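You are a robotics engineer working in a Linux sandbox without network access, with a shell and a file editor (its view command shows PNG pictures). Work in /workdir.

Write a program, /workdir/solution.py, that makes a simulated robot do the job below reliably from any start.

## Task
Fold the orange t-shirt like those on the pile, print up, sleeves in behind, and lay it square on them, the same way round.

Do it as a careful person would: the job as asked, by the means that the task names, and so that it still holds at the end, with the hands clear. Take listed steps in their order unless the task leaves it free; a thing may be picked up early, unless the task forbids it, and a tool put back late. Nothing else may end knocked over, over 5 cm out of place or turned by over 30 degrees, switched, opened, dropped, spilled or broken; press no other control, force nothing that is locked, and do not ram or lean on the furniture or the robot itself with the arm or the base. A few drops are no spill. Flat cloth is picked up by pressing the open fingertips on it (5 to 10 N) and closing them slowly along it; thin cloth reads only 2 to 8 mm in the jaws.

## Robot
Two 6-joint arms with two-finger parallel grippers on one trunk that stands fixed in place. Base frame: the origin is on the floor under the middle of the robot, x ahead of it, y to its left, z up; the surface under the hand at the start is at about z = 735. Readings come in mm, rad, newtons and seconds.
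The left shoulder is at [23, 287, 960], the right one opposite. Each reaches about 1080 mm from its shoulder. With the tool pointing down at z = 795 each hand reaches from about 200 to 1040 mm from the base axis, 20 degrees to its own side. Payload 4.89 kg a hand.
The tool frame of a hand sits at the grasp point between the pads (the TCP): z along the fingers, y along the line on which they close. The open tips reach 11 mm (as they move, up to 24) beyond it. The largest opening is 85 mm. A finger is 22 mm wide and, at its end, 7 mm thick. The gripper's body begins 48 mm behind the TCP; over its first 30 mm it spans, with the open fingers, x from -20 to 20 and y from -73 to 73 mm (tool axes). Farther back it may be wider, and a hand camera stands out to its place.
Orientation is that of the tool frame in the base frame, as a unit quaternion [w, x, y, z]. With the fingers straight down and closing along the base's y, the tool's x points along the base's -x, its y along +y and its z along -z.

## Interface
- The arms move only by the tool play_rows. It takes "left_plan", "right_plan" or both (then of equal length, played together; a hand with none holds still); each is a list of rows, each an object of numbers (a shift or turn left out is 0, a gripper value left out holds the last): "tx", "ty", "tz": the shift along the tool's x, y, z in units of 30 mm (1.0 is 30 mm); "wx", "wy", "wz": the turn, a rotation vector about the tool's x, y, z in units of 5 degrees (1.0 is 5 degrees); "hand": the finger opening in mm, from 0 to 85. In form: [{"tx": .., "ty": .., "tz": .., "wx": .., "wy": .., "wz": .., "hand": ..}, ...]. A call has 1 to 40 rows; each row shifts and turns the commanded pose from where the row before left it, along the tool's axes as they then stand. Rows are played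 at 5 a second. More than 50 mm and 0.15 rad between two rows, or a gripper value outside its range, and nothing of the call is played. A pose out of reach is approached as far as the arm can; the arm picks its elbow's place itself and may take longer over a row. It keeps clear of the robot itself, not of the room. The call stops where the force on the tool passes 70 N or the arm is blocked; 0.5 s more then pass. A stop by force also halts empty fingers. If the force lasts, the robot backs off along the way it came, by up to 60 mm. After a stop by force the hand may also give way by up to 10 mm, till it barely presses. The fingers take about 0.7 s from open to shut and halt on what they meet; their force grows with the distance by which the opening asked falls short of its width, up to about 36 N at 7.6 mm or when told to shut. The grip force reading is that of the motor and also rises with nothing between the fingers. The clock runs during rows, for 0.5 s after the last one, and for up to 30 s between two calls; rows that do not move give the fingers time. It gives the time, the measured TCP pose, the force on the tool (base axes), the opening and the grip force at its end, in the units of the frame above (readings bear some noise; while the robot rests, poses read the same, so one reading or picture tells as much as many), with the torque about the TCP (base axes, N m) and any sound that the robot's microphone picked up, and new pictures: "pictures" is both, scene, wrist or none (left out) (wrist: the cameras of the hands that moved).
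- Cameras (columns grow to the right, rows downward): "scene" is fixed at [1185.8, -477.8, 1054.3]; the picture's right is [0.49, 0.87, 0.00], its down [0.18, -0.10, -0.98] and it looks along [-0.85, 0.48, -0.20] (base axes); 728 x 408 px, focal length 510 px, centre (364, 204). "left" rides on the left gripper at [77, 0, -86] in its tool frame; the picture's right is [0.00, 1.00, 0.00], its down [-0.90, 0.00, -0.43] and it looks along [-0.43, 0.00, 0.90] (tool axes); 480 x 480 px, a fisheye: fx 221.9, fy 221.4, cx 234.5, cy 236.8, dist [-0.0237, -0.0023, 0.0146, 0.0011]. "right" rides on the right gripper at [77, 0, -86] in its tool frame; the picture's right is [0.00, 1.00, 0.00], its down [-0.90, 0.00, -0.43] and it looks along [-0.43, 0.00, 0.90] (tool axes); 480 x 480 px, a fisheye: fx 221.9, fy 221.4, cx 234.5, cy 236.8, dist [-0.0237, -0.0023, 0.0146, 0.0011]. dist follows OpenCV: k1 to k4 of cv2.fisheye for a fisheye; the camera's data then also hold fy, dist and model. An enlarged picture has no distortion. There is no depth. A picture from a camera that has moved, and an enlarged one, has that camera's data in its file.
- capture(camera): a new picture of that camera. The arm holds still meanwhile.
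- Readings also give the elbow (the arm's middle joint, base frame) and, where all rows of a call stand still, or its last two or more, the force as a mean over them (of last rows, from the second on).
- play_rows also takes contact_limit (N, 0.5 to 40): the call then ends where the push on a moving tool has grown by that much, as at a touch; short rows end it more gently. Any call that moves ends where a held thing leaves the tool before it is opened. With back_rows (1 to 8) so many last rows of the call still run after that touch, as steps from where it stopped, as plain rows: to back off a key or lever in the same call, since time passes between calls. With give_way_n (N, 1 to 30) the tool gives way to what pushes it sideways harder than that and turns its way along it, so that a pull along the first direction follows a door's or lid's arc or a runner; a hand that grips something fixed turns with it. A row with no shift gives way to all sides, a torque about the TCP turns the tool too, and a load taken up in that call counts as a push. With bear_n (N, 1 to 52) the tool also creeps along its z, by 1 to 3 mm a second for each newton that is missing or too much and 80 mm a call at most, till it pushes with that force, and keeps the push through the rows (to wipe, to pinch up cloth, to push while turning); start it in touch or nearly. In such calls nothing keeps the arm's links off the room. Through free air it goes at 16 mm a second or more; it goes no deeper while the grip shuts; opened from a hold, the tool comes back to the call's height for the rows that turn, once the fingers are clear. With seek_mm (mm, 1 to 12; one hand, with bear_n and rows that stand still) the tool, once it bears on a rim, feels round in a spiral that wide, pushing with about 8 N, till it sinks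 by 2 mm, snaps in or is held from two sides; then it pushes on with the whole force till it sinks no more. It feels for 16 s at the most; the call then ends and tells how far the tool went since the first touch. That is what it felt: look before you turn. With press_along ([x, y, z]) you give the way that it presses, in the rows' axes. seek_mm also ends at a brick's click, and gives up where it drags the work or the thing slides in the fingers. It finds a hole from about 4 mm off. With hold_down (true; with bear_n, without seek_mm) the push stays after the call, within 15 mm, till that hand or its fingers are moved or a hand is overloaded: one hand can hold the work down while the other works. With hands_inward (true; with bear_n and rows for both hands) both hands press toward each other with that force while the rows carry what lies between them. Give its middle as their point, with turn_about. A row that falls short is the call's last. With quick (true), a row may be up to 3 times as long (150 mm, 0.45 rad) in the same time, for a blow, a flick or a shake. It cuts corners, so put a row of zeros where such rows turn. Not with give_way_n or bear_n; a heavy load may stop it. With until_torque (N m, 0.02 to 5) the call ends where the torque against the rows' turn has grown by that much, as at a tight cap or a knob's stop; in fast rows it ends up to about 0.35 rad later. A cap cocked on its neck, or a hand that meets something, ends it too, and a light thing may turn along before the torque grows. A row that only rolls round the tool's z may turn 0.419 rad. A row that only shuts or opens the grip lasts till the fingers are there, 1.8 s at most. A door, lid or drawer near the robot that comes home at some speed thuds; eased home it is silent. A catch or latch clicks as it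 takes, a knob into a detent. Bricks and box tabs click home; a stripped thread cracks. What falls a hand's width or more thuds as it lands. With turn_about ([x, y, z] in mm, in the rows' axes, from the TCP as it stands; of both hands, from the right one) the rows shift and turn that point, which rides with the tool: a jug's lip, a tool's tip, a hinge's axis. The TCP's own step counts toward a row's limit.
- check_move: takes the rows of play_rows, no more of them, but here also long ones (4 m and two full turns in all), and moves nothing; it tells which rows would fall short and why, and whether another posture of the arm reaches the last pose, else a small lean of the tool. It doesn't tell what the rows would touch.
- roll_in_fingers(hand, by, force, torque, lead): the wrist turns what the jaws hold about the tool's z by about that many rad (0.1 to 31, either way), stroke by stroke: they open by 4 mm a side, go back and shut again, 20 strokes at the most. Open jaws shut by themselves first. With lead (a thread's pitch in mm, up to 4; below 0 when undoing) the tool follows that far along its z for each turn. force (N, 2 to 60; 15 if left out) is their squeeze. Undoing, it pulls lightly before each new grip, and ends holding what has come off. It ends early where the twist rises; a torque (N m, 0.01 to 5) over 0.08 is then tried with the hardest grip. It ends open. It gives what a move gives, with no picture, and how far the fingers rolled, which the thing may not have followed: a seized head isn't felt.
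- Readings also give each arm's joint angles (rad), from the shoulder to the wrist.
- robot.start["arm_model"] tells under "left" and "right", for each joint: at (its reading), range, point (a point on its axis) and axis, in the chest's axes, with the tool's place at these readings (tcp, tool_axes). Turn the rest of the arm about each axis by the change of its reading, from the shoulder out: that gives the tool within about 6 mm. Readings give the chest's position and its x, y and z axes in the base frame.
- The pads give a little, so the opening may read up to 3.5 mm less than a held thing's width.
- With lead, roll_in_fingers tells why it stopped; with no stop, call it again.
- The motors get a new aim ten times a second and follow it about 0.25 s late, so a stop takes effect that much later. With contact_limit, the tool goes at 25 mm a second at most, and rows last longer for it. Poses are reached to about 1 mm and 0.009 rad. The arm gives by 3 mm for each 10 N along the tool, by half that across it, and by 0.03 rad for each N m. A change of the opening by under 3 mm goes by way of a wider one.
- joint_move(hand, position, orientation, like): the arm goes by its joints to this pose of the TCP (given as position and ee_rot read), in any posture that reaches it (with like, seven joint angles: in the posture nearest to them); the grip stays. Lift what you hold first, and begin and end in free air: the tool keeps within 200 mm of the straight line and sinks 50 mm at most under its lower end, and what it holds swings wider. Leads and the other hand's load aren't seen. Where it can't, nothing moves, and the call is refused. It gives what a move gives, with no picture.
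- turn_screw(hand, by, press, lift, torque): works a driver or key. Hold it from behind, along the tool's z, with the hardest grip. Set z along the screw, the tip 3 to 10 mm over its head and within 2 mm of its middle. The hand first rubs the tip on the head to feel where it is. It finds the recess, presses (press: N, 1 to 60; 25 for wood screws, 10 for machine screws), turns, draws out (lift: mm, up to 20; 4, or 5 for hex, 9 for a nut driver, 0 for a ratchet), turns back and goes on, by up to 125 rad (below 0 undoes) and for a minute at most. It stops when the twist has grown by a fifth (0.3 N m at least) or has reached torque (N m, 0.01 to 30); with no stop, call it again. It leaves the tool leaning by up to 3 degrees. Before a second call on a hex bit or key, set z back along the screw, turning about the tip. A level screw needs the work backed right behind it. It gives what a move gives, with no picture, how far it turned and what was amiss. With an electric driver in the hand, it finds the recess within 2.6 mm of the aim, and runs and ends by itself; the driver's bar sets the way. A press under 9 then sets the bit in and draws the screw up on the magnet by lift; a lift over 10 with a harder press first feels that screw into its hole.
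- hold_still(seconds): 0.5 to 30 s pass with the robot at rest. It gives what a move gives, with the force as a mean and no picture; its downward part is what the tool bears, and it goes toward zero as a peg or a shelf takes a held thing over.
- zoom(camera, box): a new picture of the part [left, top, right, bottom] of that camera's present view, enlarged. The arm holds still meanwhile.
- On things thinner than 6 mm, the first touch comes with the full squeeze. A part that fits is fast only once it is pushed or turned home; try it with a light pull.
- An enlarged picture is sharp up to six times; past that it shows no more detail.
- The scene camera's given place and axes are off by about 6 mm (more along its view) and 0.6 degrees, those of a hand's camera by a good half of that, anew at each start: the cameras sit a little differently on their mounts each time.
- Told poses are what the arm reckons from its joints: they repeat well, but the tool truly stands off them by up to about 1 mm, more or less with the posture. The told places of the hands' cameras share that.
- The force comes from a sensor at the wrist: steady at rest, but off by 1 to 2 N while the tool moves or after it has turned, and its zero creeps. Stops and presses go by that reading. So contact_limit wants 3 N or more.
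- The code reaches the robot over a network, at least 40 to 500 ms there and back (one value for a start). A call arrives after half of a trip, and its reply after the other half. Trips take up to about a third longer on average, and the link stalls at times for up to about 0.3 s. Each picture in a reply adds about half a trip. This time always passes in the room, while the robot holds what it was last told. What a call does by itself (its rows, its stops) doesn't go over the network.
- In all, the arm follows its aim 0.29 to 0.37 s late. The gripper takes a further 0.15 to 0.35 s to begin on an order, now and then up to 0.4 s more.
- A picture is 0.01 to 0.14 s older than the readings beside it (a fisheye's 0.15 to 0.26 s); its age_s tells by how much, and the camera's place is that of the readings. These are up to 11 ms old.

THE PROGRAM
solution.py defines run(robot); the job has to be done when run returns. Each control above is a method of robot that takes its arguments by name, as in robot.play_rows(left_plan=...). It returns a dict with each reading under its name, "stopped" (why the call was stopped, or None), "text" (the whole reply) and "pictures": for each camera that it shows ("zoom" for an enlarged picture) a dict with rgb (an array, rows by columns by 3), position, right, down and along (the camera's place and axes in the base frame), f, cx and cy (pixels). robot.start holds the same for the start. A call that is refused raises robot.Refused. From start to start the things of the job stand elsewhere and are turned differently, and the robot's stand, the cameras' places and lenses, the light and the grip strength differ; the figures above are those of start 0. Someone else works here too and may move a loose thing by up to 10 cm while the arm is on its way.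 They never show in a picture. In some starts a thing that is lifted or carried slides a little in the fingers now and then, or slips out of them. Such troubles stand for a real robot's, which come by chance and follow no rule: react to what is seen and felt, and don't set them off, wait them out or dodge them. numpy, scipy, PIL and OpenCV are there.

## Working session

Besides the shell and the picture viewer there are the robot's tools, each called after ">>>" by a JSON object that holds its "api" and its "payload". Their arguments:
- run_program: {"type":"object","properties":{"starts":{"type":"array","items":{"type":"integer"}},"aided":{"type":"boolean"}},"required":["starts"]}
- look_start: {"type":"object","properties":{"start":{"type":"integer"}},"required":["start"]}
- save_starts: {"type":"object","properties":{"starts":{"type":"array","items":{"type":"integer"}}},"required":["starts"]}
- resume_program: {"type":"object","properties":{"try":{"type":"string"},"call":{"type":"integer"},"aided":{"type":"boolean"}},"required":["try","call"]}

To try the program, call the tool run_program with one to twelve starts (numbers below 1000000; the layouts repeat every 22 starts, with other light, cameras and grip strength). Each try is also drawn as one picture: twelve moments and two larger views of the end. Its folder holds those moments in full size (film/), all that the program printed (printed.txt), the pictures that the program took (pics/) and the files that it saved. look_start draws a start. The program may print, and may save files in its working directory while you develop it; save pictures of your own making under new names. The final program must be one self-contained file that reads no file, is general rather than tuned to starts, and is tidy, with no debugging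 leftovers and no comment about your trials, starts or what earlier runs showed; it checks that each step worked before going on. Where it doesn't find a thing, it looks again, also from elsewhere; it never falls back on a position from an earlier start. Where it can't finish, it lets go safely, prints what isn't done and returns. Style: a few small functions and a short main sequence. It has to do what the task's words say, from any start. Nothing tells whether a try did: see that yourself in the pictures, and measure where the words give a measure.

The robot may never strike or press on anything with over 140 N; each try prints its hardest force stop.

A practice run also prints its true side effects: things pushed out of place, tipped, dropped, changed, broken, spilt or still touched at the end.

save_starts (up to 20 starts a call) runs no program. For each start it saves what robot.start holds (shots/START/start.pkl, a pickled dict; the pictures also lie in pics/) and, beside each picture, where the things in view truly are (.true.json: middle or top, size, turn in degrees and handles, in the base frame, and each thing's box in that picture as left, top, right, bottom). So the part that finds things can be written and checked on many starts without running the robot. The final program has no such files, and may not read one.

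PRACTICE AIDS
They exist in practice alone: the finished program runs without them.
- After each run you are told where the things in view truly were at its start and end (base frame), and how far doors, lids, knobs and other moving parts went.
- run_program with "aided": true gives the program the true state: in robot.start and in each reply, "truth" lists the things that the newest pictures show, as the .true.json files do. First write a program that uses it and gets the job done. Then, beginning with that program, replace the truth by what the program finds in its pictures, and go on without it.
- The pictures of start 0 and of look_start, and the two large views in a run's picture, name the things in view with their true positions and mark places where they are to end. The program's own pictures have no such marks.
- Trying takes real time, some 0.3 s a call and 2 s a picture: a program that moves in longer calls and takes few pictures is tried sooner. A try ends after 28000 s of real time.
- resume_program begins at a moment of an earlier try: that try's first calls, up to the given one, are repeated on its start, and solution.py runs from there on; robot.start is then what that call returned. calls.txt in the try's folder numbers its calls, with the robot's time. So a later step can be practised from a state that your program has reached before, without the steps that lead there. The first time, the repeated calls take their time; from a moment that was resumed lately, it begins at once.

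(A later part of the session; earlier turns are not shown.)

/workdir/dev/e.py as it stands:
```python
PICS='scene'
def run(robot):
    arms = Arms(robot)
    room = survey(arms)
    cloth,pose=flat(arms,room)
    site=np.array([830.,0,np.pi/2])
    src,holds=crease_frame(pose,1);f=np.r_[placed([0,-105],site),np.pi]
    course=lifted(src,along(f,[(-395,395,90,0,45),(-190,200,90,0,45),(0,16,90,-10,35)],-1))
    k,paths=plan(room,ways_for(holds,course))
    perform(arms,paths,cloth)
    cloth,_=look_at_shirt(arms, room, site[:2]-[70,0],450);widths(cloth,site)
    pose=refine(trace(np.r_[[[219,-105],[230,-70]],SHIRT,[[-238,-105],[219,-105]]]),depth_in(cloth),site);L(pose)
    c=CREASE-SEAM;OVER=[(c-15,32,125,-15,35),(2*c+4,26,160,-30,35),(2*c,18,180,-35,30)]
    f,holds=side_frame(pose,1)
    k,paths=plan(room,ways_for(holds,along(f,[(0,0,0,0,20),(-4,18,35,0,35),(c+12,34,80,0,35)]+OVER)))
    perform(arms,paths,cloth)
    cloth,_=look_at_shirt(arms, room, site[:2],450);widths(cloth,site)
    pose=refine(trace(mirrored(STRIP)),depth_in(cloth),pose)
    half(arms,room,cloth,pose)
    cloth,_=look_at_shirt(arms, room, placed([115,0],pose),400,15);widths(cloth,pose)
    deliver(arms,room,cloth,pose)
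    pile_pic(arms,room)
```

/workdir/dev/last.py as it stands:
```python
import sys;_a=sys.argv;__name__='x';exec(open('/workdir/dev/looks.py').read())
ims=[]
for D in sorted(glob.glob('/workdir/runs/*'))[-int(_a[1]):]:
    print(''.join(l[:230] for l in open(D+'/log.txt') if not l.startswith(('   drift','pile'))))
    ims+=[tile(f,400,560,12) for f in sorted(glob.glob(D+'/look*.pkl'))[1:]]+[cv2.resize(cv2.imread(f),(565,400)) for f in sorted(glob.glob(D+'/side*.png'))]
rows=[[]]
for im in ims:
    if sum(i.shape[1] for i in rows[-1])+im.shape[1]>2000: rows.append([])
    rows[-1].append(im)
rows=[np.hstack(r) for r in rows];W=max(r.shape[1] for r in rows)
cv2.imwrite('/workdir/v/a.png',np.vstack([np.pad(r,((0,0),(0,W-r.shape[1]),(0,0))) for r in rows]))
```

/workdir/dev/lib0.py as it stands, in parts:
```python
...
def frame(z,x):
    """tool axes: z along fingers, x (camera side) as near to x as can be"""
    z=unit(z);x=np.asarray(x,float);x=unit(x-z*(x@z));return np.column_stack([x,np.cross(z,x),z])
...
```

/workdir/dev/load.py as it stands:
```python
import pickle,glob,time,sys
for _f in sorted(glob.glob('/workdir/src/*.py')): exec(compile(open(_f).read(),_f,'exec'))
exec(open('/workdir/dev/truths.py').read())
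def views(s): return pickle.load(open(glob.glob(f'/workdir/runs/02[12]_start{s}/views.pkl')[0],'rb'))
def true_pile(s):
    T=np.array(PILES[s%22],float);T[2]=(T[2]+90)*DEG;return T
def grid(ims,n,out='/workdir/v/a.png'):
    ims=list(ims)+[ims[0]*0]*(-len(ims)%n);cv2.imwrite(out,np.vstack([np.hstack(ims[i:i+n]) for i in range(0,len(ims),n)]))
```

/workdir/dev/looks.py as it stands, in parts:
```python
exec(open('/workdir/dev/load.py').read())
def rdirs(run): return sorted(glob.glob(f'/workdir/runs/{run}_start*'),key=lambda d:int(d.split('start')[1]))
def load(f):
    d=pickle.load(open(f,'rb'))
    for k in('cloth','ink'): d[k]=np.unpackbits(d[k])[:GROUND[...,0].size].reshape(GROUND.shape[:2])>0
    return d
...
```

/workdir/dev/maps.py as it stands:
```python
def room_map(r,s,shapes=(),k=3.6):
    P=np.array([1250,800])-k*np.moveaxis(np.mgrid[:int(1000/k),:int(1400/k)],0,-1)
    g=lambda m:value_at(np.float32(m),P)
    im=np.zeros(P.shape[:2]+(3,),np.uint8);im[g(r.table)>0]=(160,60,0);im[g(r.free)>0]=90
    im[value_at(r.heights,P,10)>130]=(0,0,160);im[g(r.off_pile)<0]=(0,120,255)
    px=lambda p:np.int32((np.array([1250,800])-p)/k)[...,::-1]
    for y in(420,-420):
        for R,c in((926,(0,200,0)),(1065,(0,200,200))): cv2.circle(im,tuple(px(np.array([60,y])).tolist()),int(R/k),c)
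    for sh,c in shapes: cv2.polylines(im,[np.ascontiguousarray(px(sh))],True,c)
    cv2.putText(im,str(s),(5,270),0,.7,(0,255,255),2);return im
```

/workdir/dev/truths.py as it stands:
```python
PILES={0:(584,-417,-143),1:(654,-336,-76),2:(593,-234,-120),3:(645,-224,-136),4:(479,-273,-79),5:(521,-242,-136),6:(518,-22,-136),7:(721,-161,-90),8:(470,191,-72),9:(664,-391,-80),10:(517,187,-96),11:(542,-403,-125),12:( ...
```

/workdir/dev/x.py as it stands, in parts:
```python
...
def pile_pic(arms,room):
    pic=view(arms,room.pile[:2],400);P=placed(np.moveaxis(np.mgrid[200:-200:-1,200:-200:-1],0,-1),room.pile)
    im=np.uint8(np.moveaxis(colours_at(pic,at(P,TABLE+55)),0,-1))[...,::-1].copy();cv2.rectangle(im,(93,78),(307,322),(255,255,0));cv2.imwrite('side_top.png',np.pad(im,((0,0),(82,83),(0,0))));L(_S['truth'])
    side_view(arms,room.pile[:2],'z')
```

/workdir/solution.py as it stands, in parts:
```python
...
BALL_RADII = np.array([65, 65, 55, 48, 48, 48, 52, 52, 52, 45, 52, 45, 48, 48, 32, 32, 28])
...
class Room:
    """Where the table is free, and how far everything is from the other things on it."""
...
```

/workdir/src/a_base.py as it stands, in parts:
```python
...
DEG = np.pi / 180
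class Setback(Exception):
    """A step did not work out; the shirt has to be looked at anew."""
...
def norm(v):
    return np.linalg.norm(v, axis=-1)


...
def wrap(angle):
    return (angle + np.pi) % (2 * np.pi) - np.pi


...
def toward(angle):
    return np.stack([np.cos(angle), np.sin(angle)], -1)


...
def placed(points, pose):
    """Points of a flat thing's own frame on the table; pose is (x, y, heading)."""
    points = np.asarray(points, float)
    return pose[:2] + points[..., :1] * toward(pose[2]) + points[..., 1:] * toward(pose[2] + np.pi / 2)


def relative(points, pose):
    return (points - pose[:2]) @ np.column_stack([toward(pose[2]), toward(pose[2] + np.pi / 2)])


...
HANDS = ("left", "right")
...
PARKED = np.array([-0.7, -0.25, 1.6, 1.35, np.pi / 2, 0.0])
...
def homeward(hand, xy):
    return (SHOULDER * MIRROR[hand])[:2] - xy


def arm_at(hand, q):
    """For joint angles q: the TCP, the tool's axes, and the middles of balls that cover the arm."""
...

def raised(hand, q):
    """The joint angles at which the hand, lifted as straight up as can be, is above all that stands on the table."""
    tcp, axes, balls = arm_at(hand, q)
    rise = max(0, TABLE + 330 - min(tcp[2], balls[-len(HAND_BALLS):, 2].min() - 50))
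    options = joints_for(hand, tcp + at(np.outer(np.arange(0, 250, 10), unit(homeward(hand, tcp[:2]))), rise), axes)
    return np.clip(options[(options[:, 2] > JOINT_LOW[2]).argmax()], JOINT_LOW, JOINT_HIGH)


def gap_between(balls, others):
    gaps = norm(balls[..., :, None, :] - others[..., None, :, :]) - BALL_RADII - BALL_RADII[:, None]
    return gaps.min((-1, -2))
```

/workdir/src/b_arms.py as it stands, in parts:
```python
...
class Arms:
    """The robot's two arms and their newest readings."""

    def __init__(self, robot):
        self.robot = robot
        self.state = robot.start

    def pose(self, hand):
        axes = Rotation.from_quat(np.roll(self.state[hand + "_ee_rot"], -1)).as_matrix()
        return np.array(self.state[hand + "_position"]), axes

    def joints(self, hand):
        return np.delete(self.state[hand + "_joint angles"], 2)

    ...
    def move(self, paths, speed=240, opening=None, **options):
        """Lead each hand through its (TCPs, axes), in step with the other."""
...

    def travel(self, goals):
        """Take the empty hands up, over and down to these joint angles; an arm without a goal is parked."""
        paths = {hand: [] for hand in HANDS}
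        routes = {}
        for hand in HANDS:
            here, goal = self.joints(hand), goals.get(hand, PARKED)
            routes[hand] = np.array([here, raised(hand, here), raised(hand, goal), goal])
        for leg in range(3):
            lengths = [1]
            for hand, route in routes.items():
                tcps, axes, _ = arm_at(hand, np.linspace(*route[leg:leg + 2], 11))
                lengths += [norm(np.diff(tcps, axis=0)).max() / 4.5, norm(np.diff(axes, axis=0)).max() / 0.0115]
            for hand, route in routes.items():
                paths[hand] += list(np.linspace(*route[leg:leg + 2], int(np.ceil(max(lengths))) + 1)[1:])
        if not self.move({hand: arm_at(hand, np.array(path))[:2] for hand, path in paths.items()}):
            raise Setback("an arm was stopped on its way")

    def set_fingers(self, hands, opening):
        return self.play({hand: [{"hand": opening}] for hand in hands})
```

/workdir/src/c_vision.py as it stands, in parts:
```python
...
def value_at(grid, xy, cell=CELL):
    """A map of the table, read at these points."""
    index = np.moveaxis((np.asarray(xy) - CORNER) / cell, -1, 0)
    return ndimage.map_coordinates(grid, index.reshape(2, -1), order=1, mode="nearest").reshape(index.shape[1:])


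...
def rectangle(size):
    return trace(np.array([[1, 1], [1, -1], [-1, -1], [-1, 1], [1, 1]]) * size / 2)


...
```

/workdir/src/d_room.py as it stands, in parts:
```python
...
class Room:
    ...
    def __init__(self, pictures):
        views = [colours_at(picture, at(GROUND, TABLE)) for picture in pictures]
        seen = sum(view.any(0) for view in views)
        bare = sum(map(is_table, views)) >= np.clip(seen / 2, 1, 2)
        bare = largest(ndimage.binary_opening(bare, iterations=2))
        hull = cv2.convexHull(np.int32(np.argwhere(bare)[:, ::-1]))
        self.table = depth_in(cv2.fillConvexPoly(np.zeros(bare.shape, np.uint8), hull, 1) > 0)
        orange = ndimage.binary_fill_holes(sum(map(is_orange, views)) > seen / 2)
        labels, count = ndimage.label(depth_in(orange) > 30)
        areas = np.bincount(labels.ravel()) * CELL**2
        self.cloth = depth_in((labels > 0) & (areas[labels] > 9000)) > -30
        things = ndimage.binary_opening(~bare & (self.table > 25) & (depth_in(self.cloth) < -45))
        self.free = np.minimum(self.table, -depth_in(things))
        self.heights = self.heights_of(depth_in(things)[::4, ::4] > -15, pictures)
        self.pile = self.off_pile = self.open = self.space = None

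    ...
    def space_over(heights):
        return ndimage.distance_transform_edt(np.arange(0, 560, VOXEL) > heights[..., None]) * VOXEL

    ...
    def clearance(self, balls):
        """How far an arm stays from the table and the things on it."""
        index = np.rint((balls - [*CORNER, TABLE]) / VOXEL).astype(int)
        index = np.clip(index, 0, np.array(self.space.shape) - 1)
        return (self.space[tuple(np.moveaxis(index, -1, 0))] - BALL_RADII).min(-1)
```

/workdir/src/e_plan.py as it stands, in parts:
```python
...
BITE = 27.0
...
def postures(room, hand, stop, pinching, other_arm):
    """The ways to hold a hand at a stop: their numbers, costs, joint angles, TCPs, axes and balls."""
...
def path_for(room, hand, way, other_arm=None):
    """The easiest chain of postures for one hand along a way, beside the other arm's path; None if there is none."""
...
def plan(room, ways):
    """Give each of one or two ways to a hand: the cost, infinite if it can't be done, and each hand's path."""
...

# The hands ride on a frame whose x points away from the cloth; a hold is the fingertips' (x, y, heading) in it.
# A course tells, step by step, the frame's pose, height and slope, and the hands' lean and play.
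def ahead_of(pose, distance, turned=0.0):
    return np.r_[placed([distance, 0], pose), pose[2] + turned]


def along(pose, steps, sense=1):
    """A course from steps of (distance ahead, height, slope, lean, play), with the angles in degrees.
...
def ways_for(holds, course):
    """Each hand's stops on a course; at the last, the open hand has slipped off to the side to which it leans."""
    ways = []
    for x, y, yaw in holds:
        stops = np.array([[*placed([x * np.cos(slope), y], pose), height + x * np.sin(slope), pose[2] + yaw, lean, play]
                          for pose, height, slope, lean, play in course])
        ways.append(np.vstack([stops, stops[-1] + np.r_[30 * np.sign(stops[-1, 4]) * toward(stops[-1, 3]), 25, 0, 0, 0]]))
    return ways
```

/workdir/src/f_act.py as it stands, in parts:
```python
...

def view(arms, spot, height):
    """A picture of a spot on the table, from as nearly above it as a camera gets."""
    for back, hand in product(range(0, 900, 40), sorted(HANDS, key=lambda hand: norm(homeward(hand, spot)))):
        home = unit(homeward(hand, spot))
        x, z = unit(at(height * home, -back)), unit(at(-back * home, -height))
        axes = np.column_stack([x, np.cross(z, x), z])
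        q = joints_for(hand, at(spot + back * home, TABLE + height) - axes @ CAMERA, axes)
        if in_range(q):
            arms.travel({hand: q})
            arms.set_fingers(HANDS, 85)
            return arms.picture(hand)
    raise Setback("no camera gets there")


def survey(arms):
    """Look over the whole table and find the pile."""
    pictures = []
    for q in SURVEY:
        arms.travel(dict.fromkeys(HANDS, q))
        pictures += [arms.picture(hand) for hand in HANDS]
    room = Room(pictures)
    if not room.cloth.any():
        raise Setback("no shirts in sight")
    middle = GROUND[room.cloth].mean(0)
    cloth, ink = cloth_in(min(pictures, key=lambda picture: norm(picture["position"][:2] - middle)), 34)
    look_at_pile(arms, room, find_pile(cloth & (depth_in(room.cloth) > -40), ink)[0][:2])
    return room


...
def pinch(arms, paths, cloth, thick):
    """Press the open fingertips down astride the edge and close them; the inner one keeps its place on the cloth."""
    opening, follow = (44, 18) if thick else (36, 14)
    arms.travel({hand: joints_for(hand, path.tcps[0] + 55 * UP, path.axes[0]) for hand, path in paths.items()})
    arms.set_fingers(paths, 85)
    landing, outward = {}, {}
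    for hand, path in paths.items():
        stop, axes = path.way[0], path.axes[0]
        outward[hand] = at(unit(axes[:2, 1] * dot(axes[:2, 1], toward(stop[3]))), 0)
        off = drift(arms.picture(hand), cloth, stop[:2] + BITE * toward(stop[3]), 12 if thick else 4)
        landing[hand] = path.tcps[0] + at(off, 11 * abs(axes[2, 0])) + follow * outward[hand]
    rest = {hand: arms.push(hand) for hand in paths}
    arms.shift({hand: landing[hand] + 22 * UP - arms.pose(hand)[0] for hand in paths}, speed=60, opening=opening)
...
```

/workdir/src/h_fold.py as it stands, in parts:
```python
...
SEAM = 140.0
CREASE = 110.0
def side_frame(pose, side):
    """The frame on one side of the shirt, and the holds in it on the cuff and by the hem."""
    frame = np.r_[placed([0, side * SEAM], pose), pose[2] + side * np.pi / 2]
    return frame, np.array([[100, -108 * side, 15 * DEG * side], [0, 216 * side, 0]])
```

View /workdir/v/a.png

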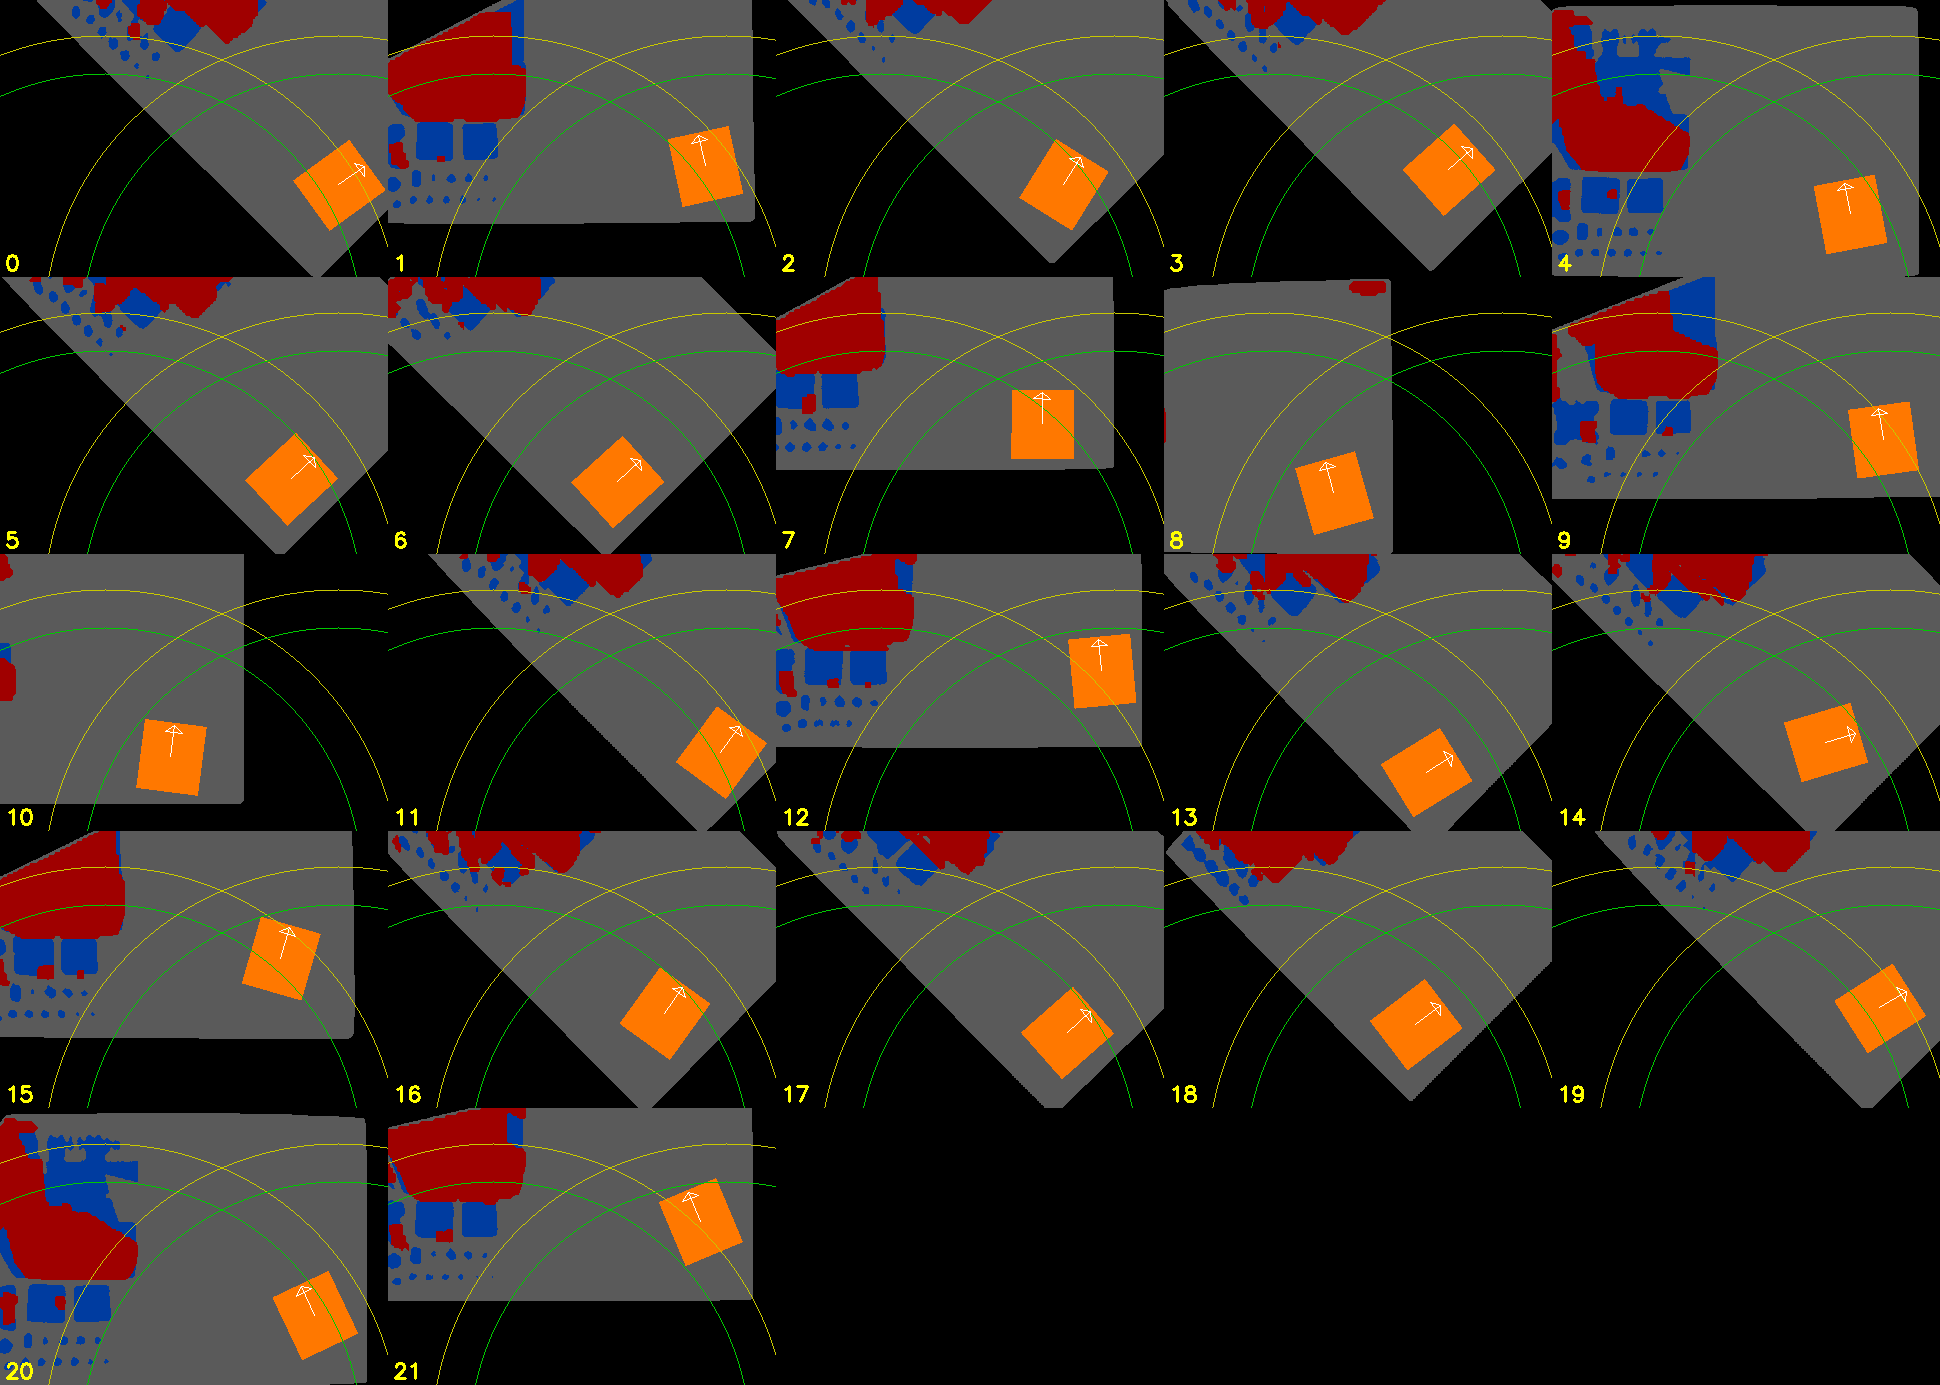

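```bash
cd /workdir && grep '! play' runs/030_start42/log.txt | cut -c150- ; cat > /tmp/p.py <<'E'
import re
s=open('/workdir/src/a_base.py').read()
s=s.replace('''def raised(hand, q):
    """The joint angles at which the hand, lifted as straight up as can be, is above all that stands on the table."""''','''def raised(hand, q, height):
    """The joint angles at which the hand, lifted as straight up as can be, is so high over the table."""''').replace("TABLE + 330 - min","TABLE + height - min")
s=s.replace('''def gap_between(''','''def route(hand, start, goal, height):
    """Joint angles, a row apart, that take a hand up to the height, over and down."""
    corners = [start, raised(hand, start, height), raised(hand, goal, height), goal]
    angles = [start]
    for leg in zip(corners, corners[1:]):
        tcps, axes, _ = arm_at(hand, np.linspace(*leg, 11))
        rows = max(norm(np.diff(tcps, axis=0)).max() / 4.5, norm(np.diff(axes, axis=0)).max() / 0.0115)
        angles += list(np.linspace(*leg, int(rows + 0.99) + 1)[1:])
    return np.array(angles)


def gap_between(''')
open('/workdir/src/a_base.py','w').write(s)
s=open('/workdir/src/b_arms.py').read()
a=s.index('    def travel(');b=s.index('    def set_fingers')
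s=s[:a]+'''    def travel(self, goals, room=None):
        """Take the empty hands to these joint angles, clear of each other; an arm without a goal is parked."""
        def risk(gaps):
            return (np.clip(5 - gaps / 10, 0, None)**4).sum()

        routes, options = [], []
        for hand in HANDS:
            poses = [arm_at(hand, route(hand, self.joints(hand), goals.get(hand, PARKED), height))
                     for height in ((120, 220, 330) if room else (330,))]
            routes.append([(risk(room.clearance(pose[2])) if room else 0, *pose) for pose in poses])
        for pair, lead in product(product(*routes), (0, 4, -4, 10, -10, 20, -20, 40, -40)):
            waits = max(lead, 0), max(-lead, 0)
            rows = np.arange(max(wait + len(one[1]) for wait, one in zip(waits, pair)))
            left, right = ([part[np.clip(rows - wait, 0, len(part) - 1)] for part in one[1:]]
                           for wait, one in zip(waits, pair))
            options.append((len(rows) + sum(map(first, pair)) + risk(gap_between(left[2], right[2])),
                            {"left": left[:2], "right": right[:2]}))
        if not self.move(min(options, key=first)[1]):
            raise Setback("an arm was stopped on its way")

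'''+s[b:]
open('/workdir/src/b_arms.py','w').write(s)
s=open('/workdir/src/f_act.py').read()
s=s.replace("def view(arms, spot, height):","def view(arms, room, spot, height):").replace("arms.travel({hand: q})","arms.travel({hand: q}, room)").replace("view(arms, spot,","view(arms, room, spot,")
s=s.replace("for hand, path in paths.items()})\n    arms.set_fingers(paths, 85)","for hand, path in paths.items()}, room)\n    arms.set_fingers(paths, 85)")
open('/workdir/src/f_act.py','w').write(s)
s=open('/workdir/src/d_room.py').read()
s=s.replace("self.pile = self.off_pile = self.open = self.space = None","self.space = self.space_over(self.heights)\n        self.pile = self.off_pile = self.open = None")
open('/workdir/src/d_room.py','w').write(s)
E
python3 /tmp/p.py; sed -i 's/pic=view(arms,room.pile/pic=view(arms,room,room.pile/' dev/x.py
sed -i 's/^rows=\[\[\]\]/ims=ims or [np.zeros((20,20,3),np.uint8)];rows=[[]]/' dev/last.py
cat src/*.py dev/x.py dev/e.py dev/debug.py > solution.py
```

```text
7 rad)'] [([849, 135, 1064], [0.187, 0.969, 0.0, 0.328, 1.299, 1.569, -1.384], 85.2), ([452, 123, 1069], [0.67, 0.293, 0.0, 1.485, 1.946, 1.37, 2.255], 85.2)]
```

>>> {"api": "resume_program", "payload": {"try": "013_start42", "call": 36, "aided": true}}

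```text
start 42: the program ran to its end; ended at 116 s after 18 calls; force stops 0; side effects: cs leaflet was pushed out of place; picture: runs/031_start42/film.png
truly, at the start (base frame, mm): orange t-shirt middle [478.0, 19.0, 765.0], its own corners (two of the hem, then the upper outer ends) [[409.0, 61.0, 737.0], [458.0, -6.0, 740.0], [441.0, -60.0, 736.0], [450.0, 120.0, 736.0]], the middle of its top edge [565.0, -33.0, 744.0], 18% lying open; leaflet middle [738.0, 530.0, 868.0], turned -90.0 degrees; folded orange t-shirt middle [504.0, -329.0, 766.0], turned -63.0 degrees; walnut front plate middle [545.0, 470.0, 745.0], turned -88.0 degrees; folded orange t-shirt middle [511.0, -320.0, 745.0], turned -65.0 degrees; copper dome tweeter middle [415.0, 450.0, 744.0], turned -90.0 degrees; felt damper middle [415.0, 510.0, 755.0], turned -90.0 degrees; birch driver board middle [545.0, 630.0, 743.0], turned -92.0 degrees
truly, at the end (base frame, mm): orange t-shirt middle [679.0, 25.0, 738.0], its own corners (two of the hem, then the upper outer ends) [[429.0, -124.0, 737.0], [424.0, 196.0, 737.0], [779.0, 243.0, 736.0], [806.0, -244.0, 743.0]], the middle of its top edge [895.0, 25.0, 737.0], 95% lying open
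```

```bash
cd /workdir && python3 dev/last.py 1
```

```text
look0115 real=36 area=180 ink=0 ([[429, -124, 737], [424, 196, 737], [779, 243, 736], [806, -244, 743], [895, 25, 737]], 0.95, 755.0)
[656.15152192  29.97881066   6.28479013] 5.3843036
  go left t=116 cpu=3 cost=1.2 from [848, 135] yaw 0 to [935, 192, 16] yaw 90 tilts [0, 0, 15, 15, 15, 15, 15, 28, 40, 53]
  go right t=116 cpu=3 cost=0.6 from [445, 135] yaw -180 to [935, -211, 16] yaw -90 tilts [15, 15, 15, 0, 0, 0, 0, 0, 10, 10]
Traceback (most recent call last):
  File "solution.py", line 815, in run
    try: _run(robot)
         ~~~~^^^^^^^
  File "solution.py", line 742, in run
    perform(arms,paths,cloth)
    ~~~~~~~^^^^^^^^^^^^^^^^^^
  File "solution.py", line 766, in g
    try: r=f(*a,**k)
           ~^^^^^^^^
  File "solution.py", line 670, in perform
    pinch(arms, paths, cloth, thick)
    ~~~~~^^^^^^^^^^^^^^^^^^^^^^^^^^^
  File "solution.py", line 766, in g
    try: r=f(*a,**k)
           ~^^^^^^^^
  File "solution.py", line 639, in pinch
    arms.travel({hand: joints_for(hand, path.tcps[0] + 55 * UP, path.axes[0]) for hand, path in paths.items()}, room)
                                                                                                                ^^^^
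NameError: name 'room' is not defined. Did you mean: 'Room'?

end real=37
```

View /workdir/v/a.png

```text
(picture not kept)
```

```bash
cd /workdir && cat > /tmp/p.py <<'E'
s=open('/workdir/src/b_arms.py').read()
s=s.replace("goals, room=None):","goals):").replace("if room else","if self.room else").replace("risk(room.clearance","risk(self.room.clearance").replace("        self.state = robot.start\n","        self.state = robot.start\n        self.room = None\n").replace("two arms and their newest readings.","two arms, their newest readings and the room in which they move.")
open('/workdir/src/b_arms.py','w').write(s)
s=open('/workdir/src/f_act.py').read()
s=s.replace("view(arms, room, spot","view(arms, spot").replace("}, room)","})").replace("    room = Room(pictures)","    room = arms.room = Room(pictures)")
open('/workdir/src/f_act.py','w').write(s)
exec(open('/workdir/dev/load.py').read())
a=arm_at('left',np.array([0.187,0.969,0.328,1.299,1.569,-1.384]))[2];b=arm_at('right',np.array([0.67,0.293,1.485,1.946,1.37,2.255]))[2]
g=norm(a[:,None]-b)-BALL_RADII-BALL_RADII[:,None];print(g.min(),np.unravel_index(g.argmin(),g.shape))
E
python3 /tmp/p.py; sed -i 's/pic=view(arms,room,room.pile/pic=view(arms,room.pile/' dev/x.py
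cat > dev/mk.sh <<'E'
cd /workdir; cat src/*.py dev/x.py dev/e.py dev/debug.py > solution.py; python3 -m pyflakes solution.py 2>/dev/null | grep -v redefinition | head; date
E
sh dev/mk.sh; python3 -m pyflakes --version
```

```text
-11.373586805079768 (np.int64(1), np.int64(16))
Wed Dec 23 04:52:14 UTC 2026
python3.13: No module named pyflakes
```

>>> {"api": "resume_program", "payload": {"try": "013_start42", "call": 36, "aided": true}}

```text
start 42: the program ran to its end; ended at 147 s after 32 calls; force stops 0; side effects: cs leaflet was pushed out of place; picture: runs/032_start42/film.png
truly, at the start (base frame, mm): orange t-shirt middle [478.0, 19.0, 765.0], its own corners (two of the hem, then the upper outer ends) [[409.0, 61.0, 737.0], [458.0, -6.0, 740.0], [441.0, -60.0, 736.0], [450.0, 120.0, 736.0]], the middle of its top edge [565.0, -33.0, 744.0], 18% lying open; leaflet middle [738.0, 530.0, 868.0], turned -90.0 degrees; folded orange t-shirt middle [504.0, -329.0, 766.0], turned -63.0 degrees; walnut front plate middle [545.0, 470.0, 745.0], turned -88.0 degrees; folded orange t-shirt middle [511.0, -320.0, 745.0], turned -65.0 degrees; copper dome tweeter middle [415.0, 450.0, 744.0], turned -90.0 degrees; felt damper middle [415.0, 510.0, 755.0], turned -90.0 degrees; birch driver board middle [545.0, 630.0, 743.0], turned -92.0 degrees
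truly, at the end (base frame, mm): orange t-shirt middle [826.0, 10.0, 742.0], its own corners (two of the hem, then the upper outer ends) [[727.0, -246.0, 737.0], [874.0, -240.0, 741.0], [798.0, 151.0, 743.0], [605.0, 129.0, 740.0]], the middle of its top edge [877.0, 223.0, 739.0], 67% lying open
```

```bash
cd /workdir && python3 dev/last.py 1
```

```text
look0114 real=35 area=180 ink=0 ([[429, -124, 737], [424, 196, 737], [779, 243, 736], [806, -244, 743], [895, 25, 737]], 0.95, 755.0)
[656.11755474  30.01677306   6.28485799] 5.446418
  go left t=114 cpu=3 cost=1.2 from [848, 135] yaw 0 to [935, 192, 16] yaw 90 tilts [0, 0, 15, 15, 15, 15, 15, 28, 40, 53]
  go right t=114 cpu=3 cost=0.6 from [445, 135] yaw -180 to [935, -211, 16] yaw -90 tilts [15, 15, 15, 0, 0, 0, 0, 0, 10, 10]
   pinched [('left', 2.8, 3.6, 9), ('right', 2.8, 23.9, 14)]
look0147 real=168 area=124 ink=145 ([[727, -246, 737], [874, -240, 741], [798, 151, 743], [605, 129, 740], [877, 223, 739]], 0.67, 763.0)
len [-248, 232] widths [[-125, 127], [-103, 135], [-100, 142], [-105, 178], [-110, 238], [-127, 110]]
[859.04535464  -3.78126045   1.61208124]
Traceback (most recent call last):
  File "solution.py", line 816, in run
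    try: _run(robot)
         ~~~~^^^^^^^
  File "solution.py", line 749, in run
    perform(arms,paths,cloth)
    ~~~~~~~^^^^^^^^^^^^^^^^^^
  File "solution.py", line 766, in g
    if before: before(*a,**k)
               ~~~~~~^^^^^^^^
  File "solution.py", line 802, in _perf
    for h,p in paths.items():
               ^^^^^^^^^^^
AttributeError: 'NoneType' object has no attribute 'items'

end real=169
```

View /workdir/v/a.png

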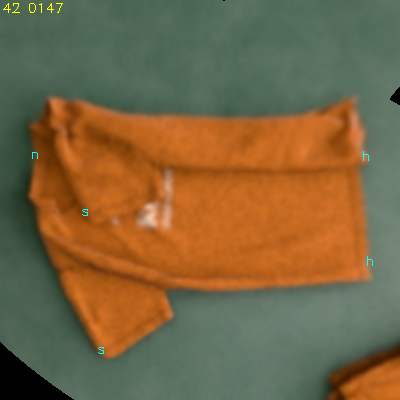

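```bash
cd /workdir && cat >> dev/load.py <<'E'
def rooms():
    R=pickle.load(open('/workdir/dev/rooms.pkl','rb'));o={}
    for s in R: o[s]=Room.__new__(Room);o[s].__dict__=R[s]
    return o
def why(room,hand,way):
    parked=arm_at(HANDS[hand=='left'],PARKED)[2]
    print(hand,[int(np.isfinite(postures(room,hand,s,i==0,parked)[1]).sum()) for i,s in enumerate(way)],path_for(room,hand,way) is not None)
E
cat > /tmp/a.py <<'E'
exec(open('/workdir/dev/load.py').read());r=rooms()[20]
pose=np.array([859,-3.8,1.612]);c=CREASE-SEAM;OVER=[(c-15,32,125,-15,35),(2*c+4,26,160,-30,35),(2*c,18,180,-35,30)]
f,holds=side_frame(pose,1);W=ways_for(holds,along(f,[(0,0,0,0,20),(-4,18,35,0,35),(c+12,34,80,0,35)]+OVER))
for w in W:
    print(w.round(1))
    for h in HANDS: why(r,h,w)
print(plan(r,W)[0])
E
python3 /tmp/a.py; ls runs/032_start42/pics | tail -n 12
```

```text
[[ 6.148e+02  9.420e+01  0.000e+00  3.400e+00  0.000e+00  3.000e-01]
 [ 6.368e+02  9.510e+01  7.540e+01  3.400e+00  0.000e+00  6.000e-01]
 [ 7.153e+02  9.840e+01  1.325e+02  3.400e+00  0.000e+00  6.000e-01]
 [ 8.169e+02  1.026e+02  1.139e+02  3.400e+00 -3.000e-01  6.000e-01]
 [ 8.645e+02  1.045e+02  6.020e+01  3.400e+00 -5.000e-01  6.000e-01]
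 [ 8.745e+02  1.049e+02  1.800e+01  3.400e+00 -6.000e-01  5.000e-01]
 [ 9.032e+02  1.139e+02  4.300e+01  3.400e+00 -6.000e-01  5.000e-01]]
left [46, 240, 240, 84, 10, 2, 0] False
right [47, 240, 240, 96, 15, 0, 0] False
[[ 7.280e+02 -2.254e+02  0.000e+00  3.200e+00  0.000e+00  3.000e-01]
 [ 7.320e+02 -2.252e+02  1.800e+01  3.200e+00  0.000e+00  6.000e-01]
 [ 7.460e+02 -2.246e+02  3.400e+01  3.200e+00  0.000e+00  6.000e-01]
 [ 7.730e+02 -2.235e+02  3.200e+01  3.200e+00 -3.000e-01  6.000e-01]
 [ 7.840e+02 -2.231e+02  2.600e+01  3.200e+00 -5.000e-01  6.000e-01]
 [ 7.880e+02 -2.229e+02  1.800e+01  3.200e+00 -6.000e-01  5.000e-01]
 [ 8.179e+02 -2.217e+02  4.300e+01  3.200e+00 -6.000e-01  5.000e-01]]
left [21, 147, 155, 91, 40, 16, 16] True
right [48, 240, 240, 240, 208, 95, 102] True
inf
082_scene.json
082_scene.png
083_scene.json
083_scene.png
084_scene.json
084_scene.png
085_scene.json
085_scene.png
086_scene.json
086_scene.png
087_left.json
087_left.png
```

```bash
cd /workdir && cat dev/mont.py; ls runs/032_start42/film; python3 dev/mont.py v/a.png 3 330 runs/032_start42/film/*{08,09,10}* runs/032_start42/pics/08[345]_scene.png
```

```text
import sys,cv2,numpy as np
# usage: mont.py out cols height files...
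out,cols,H=sys.argv[1],int(sys.argv[2]),int(sys.argv[3]);ims=[]
for f in sys.argv[4:]:
    im=cv2.imread(f);im=cv2.resize(im,(int(im.shape[1]*H/im.shape[0]),H),interpolation=cv2.INTER_AREA if H<im.shape[0] else cv2.INTER_CUBIC)
    p=f.split('/');cv2.putText(im,(p[1][:14]+' ' if p[0]=='runs' else '')+p[-1][:-4],(4,14),0,.45,(0,255,255),1);ims.append(im)
rows=[np.hstack(ims[i:i+cols]) for i in range(0,len(ims),cols)];W=max(r.shape[1] for r in rows)
cv2.imwrite(out,np.vstack([np.pad(r,((0,0),(0,W-r.shape[1]),(0,0))) for r in rows]))
00_88s.png
01_89s.png
02_97s.png
03_103s.png
04_113s.png
05_121s.png
06_137s.png
07_138s.png
08_140s.png
09_145s.png
10_147s.png
11_147s.png
```

View /workdir/runs/032_start42/film.png

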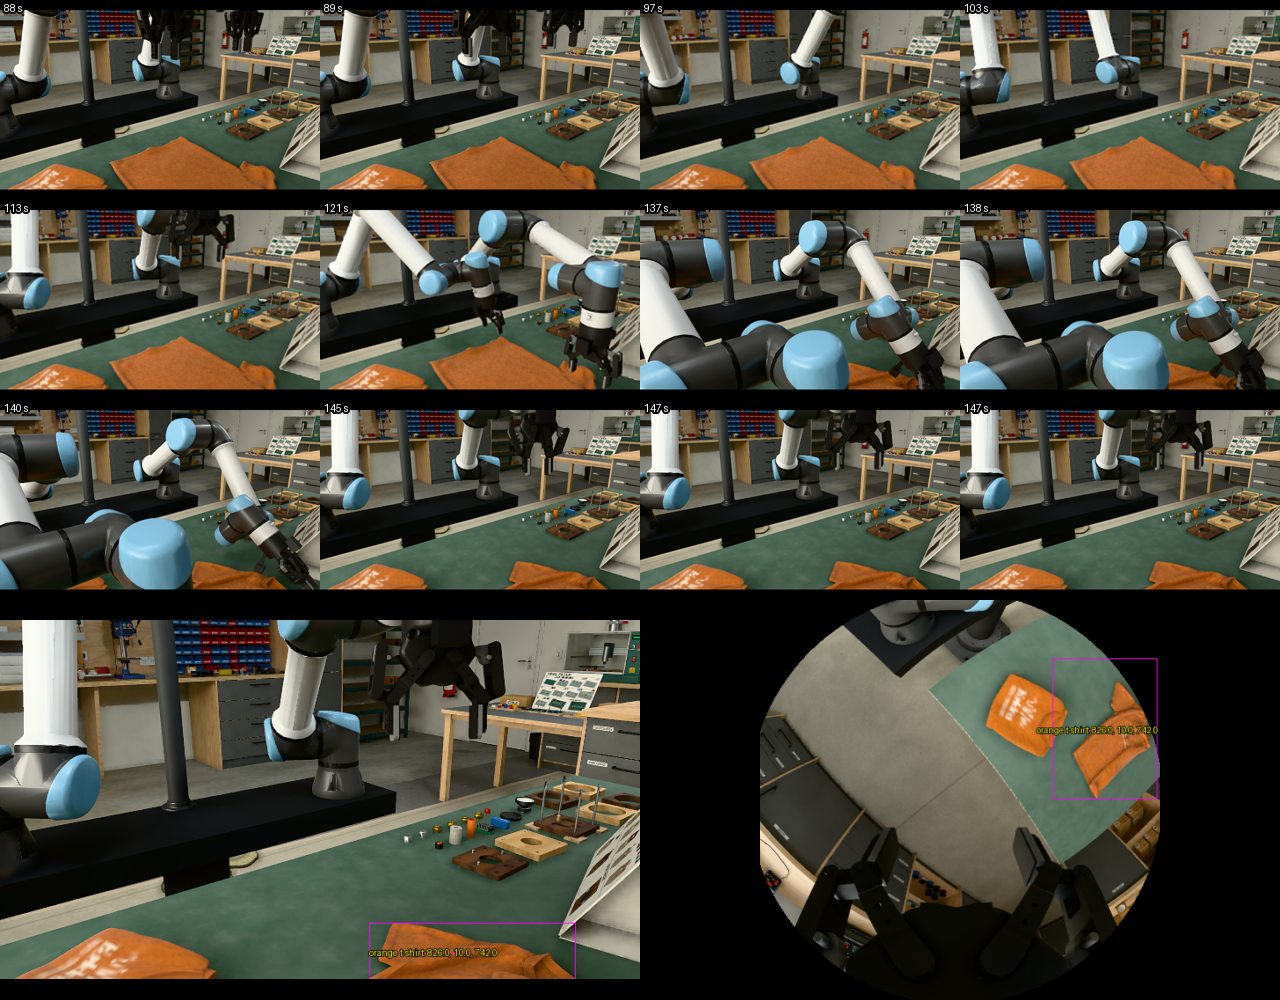

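```bash
cd /workdir && cat > /tmp/p.py <<'E'
s=open('/workdir/src/e_plan.py').read()
s=s.replace("25, 0, 0, 0]]))","25, 0, 0, 0.6]]))")
open('/workdir/src/e_plan.py','w').write(s)
E
python3 /tmp/p.py; cat > /tmp/h.py <<'E'
exec(open('/workdir/dev/load.py').read());exec(open('/workdir/dev/maps.py').read());R=rooms()
c=CREASE-SEAM
def side_ways(pose,side,hem=216):
    f,holds=side_frame(pose,side);holds[1,1]=hem*side
    W=ways_for(holds,along(f,[(0,0,0,0,32),(c+12,34,80,0,50),(2*c,18,180,-30,45)]));W[0][1:,5]+=.7
    return W
def spread_ways(pose):
    return ways_for([[0,196,30*DEG],[0,-196,-30*DEG]],along(ahead_of(pose,151),[(-300,300,0,0,60),(-100,110,0,0,70),(0,20,0,10,80)]))
def pinchable(r,pose,side,hem=216):
    P=np.array([[108,240],[118,272],[-hem,140],[-hem-10,178]])*[1,side]
    return np.stack([value_at(r.open,pose[:,:2]+p[0]*toward(pose[:,2])+p[1]*toward(pose[:,2]+np.pi/2)) for p in P]).min(0)
def pts(pose,P): 
    P=np.asarray(P,float);return pose[:,None,:2]+P[:,:1]*toward(pose[:,2])[:,None]+P[:,1:]*toward(pose[:,2]+np.pi/2)[:,None]
if __name__=='__main__':
  ims=[]
  for s in map(int,sys.argv[2:]):
    r=R[s];t0=time.time()
    poses=np.array(list(product(np.arange(450,1000,15.),np.arange(-500,700,15.),np.arange(-180,180,7.5)*DEG)))
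    P=pts(poses,[[151,196],[151,-196],[108,240],[108,-240]]);d=[norm(homeward(h,P)) for h in HANDS]
    poses=poses[(np.minimum(*d).max(1)<1075)]
    m=np.min([pinchable(r,poses,1,170),pinchable(r,poses,-1,170),value_at(r.open,pts(poses,rectangle(np.array([460,200]))[::5])).min(1)+10],0)
    o=np.argsort(-m)[:2500];out=[];n=0
    for i in o:
        if m[i]<-40 or len(out)>=30:break
        p=poses[i];n+=1
        if all(plan(r,W)[0]<np.inf for W in (side_ways(p,1,170),side_ways(p,-1,170),spread_ways(p))): out.append(np.r_[p[:2],p[2]/DEG,m[i]])
    print(s,'geom',m.max().round(),n,len(out),[x.round().astype(int).tolist() for x in out[::10]],f'{time.time()-t0:.0f}s',flush=True)
E
(python3 /tmp/h.py a 0 1 2 3 4 5 6 7 8 9 10 > /tmp/h1 & python3 /tmp/h.py b 11 12 13 14 15 16 17 18 19 20 21 > /tmp/h2; wait); cat /tmp/h1 /tmp/h2
```

```text
0 geom 71.0 1133 30 [[870, -140, 7, 39], [870, -80, 22, 31], [900, -170, 0, 26]] 35s
1 geom 111.0 303 30 [[840, -20, -15, 87], [795, -20, -7, 65], [825, -50, -15, 60]] 16s
2 geom 82.0 2500 18 [[885, 10, -15, 28], [840, -5, -22, 12]] 36s
3 geom 57.0 838 30 [[840, 40, -22, 24], [855, 40, -22, 15], [855, 70, -22, 12]] 26s
4 geom 127.0 698 30 [[900, -125, 7, 93], [750, -20, 120, 79], [705, 10, -22, 74]] 29s
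5 geom 117.0 2348 30 [[855, -5, -22, 54], [870, -35, -15, 41], [870, -5, 7, 37]] 35s
6 geom 117.0 2500 18 [[885, 175, -15, 51], [840, 205, -15, 38]] 65s
7 geom 65.0 233 30 [[855, 130, -15, 47], [870, 100, -22, 29], [810, 130, -7, 22]] 12s
8 geom 132.0 2500 0 [] 38s
9 geom 80.0 241 30 [[810, -95, -15, 62], [780, -95, -7, 42], [750, -50, 158, 40]] 14s
10 geom 143.0 2500 0 [] 19s
11 geom 109.0 1617 30 [[840, -200, 112, 56], [870, -125, 15, 42], [870, -110, 7, 35]] 34s
12 geom 74.0 314 30 [[855, 10, 15, 61], [825, 55, -180, 51], [855, 55, 15, 48]] 13s
13 geom 136.0 2500 28 [[825, -230, -90, 92], [795, -260, -98, 67], [780, -215, -90, 59]] 52s
14 geom 78.0 1631 30 [[810, 55, -30, 45], [825, 40, -30, 27], [825, 85, -105, 23]] 25s
15 geom 45.0 238 30 [[765, 145, -180, 36], [795, 115, 15, 25], [780, 130, -180, 19]] 20s
16 geom 73.0 537 30 [[840, 70, -30, 50], [825, 85, -22, 35], [870, 85, -15, 30]] 16s
17 geom 118.0 2284 30 [[855, 10, 15, 52], [840, 10, -22, 43], [855, -20, -15, 39]] 33s
18 geom 106.0 2500 12 [[870, 130, -22, 31], [870, 100, -22, 20]] 43s
19 geom 58.0 1599 30 [[885, -80, 7, 23], [810, -110, -22, 10], [825, -125, -98, 6]] 58s
20 geom 125.0 543 30 [[765, -20, 128, 103], [750, -35, 128, 88], [870, -95, 22, 85]] 27s
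21 geom 70.0 200 30 [[840, 85, -180, 56], [825, 85, -180, 46], [825, 55, -180, 39]] 13s
```

```bash
cd /workdir
cat > /tmp/p.py <<'E'
s=open('/workdir/src/e_plan.py').read()
s=s[:s.index('# The hands ride on a frame')]+'''# A hold is where the fingertips shut on the cloth (x, y) and the heading of the outward normal of the edge there.

def within(pose, x, y=0.0, turned=0.0):
    """A pose that is given in another's frame."""
    return np.r_[placed([x, y], pose), pose[2] + turned]


def way_through(hold, stops):
    """The way from a pinch through these stops; at its end the open hand slips off to the side to which it leans."""
    last = np.array(stops[-1])
    return np.array([[*hold[:2], 0, hold[2], 0, 0.55], *stops,
                     last + np.r_[30 * np.sign(last[4]) * toward(last[3]), 25, 0, 0, 0.6]])


def folding(hold, crease, height, play, pull=0):
    """The way that turns cloth over a crease, which heads for the hold; the shirt may first be pulled that way."""
    x, y = relative(hold[:2], crease)
    skew = wrap(hold[2] - crease[2])
    stops = [[*placed([x + share * pull, y], crease), 60, hold[2], 0, play] for share in (0.2, 1) if pull]
    for share in np.linspace(0, 1, 7)[1:]:
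        cos, sin = toward(share * np.pi)
        stops.append([*placed([0.9 * pull + x * cos, y], crease), 0.8 * x * sin + height * share,
                      crease[2] + skew * cos, -0.55 * share, play])
    return way_through(hold, stops)


def laying(holds, source, goal, flip, descent):
    """The ways that hang the cloth from the holds and trail it down, so that the frame source comes to lie at goal.

    Both frames lie between the hands and head away from the cloth.
    descent lists how far before the goal and how high the hands go, with their lean and play.
    """
    sense = -1 if flip else 1
    top = within(goal, -descent[0][0])[:2]
    rise, play = descent[0][1], descent[0][3]
    risen = source[:2] + min(0.4, 0.4 * rise / (norm(top - source[:2]) + 1)) * (top - source[:2])
    shortest = wrap(goal[2] + np.pi * flip - source[2])
    for spin in [shortest] + [shortest - 2 * np.pi * np.sign(shortest)] * int(abs(shortest) > 2.4):
        course = [(np.r_[(source[:2] + risen) / 2, source[2]], 0.28 * rise, 0, 0.7 * play),
                  (np.r_[risen, source[2]], 0.7 * rise, 0, play)]
        for share in np.linspace(0, 1, int(max(abs(spin) / 0.6, norm(top - risen) / 220)) + 2)[1:]:
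            course.append((np.r_[risen + share * (top - risen), source[2] + share * spin], rise + 35,
                           share * descent[0][2], play))
        course += [(np.r_[within(goal, -before)[:2], source[2] + spin], *rest) for before, *rest in descent]
        yield [way_through(hold, [[*placed(relative(hold[:2], source), pose), height, hold[2] + pose[2] - source[2],
                                   sense * lean, loose] for pose, height, lean, loose in course]) for hold in holds]
'''
open('/workdir/src/e_plan.py','w').write(s)
E
python3 /tmp/p.py; cat > /tmp/d.py <<'E'
exec(open('/workdir/dev/load.py').read());R=rooms()
for s in range(22):
    r=R[s];o=[];n=238;d=n-BITE;goal=within(r.pile,-n/2+BITE,0,np.pi)
    for short in (0,15,30,45,60):
        desc=[(d-15-short,41+d+12,.35,1.),(d-35-short,41+d-20,.45,1.),(.4*d-short/2,41+.58*d,.6,.8),(0,41+22,.7,.8)]
        W=[way_through(within(goal,0,y),[[*within(goal,-b,y)[:2],h,goal[2],l,p] for b,h,l,p in desc[::-1]+desc]) for y in (65,-65)]
        for w in W:w[0,2]=45;w[0,:2]=(w[0,:2]+[750,0])/2+(w[0,:2]-goal[:2])/2
        o.append(round(plan(r,W)[0],1))
    print(s,r.pile[:2].round(),round(wrap(r.pile[2])/DEG),*o)
E
python3 /tmp/d.py
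```

```text
0 [ 585. -420.] -54 inf 4.2 4.1 1.3 3.2
1 [ 652. -342.] 12 1.5 1.5 1.4 0.7 0.7
2 [ 587. -235.] -32 0.8 0.8 0.7 1.5 1.5
3 [ 641. -225.] -48 0.8 0.7 0.7 0.7 0.6
4 [ 480. -273.] 11 1.4 1.4 1.4 1.4 1.3
5 [ 523. -248.] -47 0.8 0.7 0.7 0.7 0.7
6 [514. -26.] -48 0.7 0.7 0.7 0.6 0.6
7 [ 721. -158.] 0 1.5 1.5 1.4 1.4 1.4
8 [473. 188.] 16 1.6 1.6 3.4 1.5 1.5
9 [ 665. -392.] 8 0.8 0.8 0.8 0.7 0.7
10 [520. 185.] -7 1.1 1.1 1.1 1.1 1.0
11 [ 537. -399.] -36 1.2 1.2 1.1 4.8 1.1
12 [ 830. -373.] 5 inf inf inf 1.8 1.4
13 [ 465. -144.] -58 0.7 0.7 0.7 0.7 0.7
14 [ 573. -185.] -73 1.1 1.0 1.0 0.9 0.9
15 [ 792. -211.] -16 1.0 0.9 0.8 0.8 0.7
16 [ 594. -195.] -36 0.7 1.4 1.4 1.4 1.4
17 [ 524. -248.] -49 0.8 0.7 0.7 0.7 0.7
18 [ 555. -106.] -53 0.7 0.7 0.6 0.6 0.6
19 [ 613. -379.] -57 2.1 1.6 1.2 1.3 1.2
20 [ 505. -333.] 25 1.0 1.0 1.0 1.0 1.1
21 [ 841. -324.] 23 1.0 1.0 0.9 0.8 0.8
```

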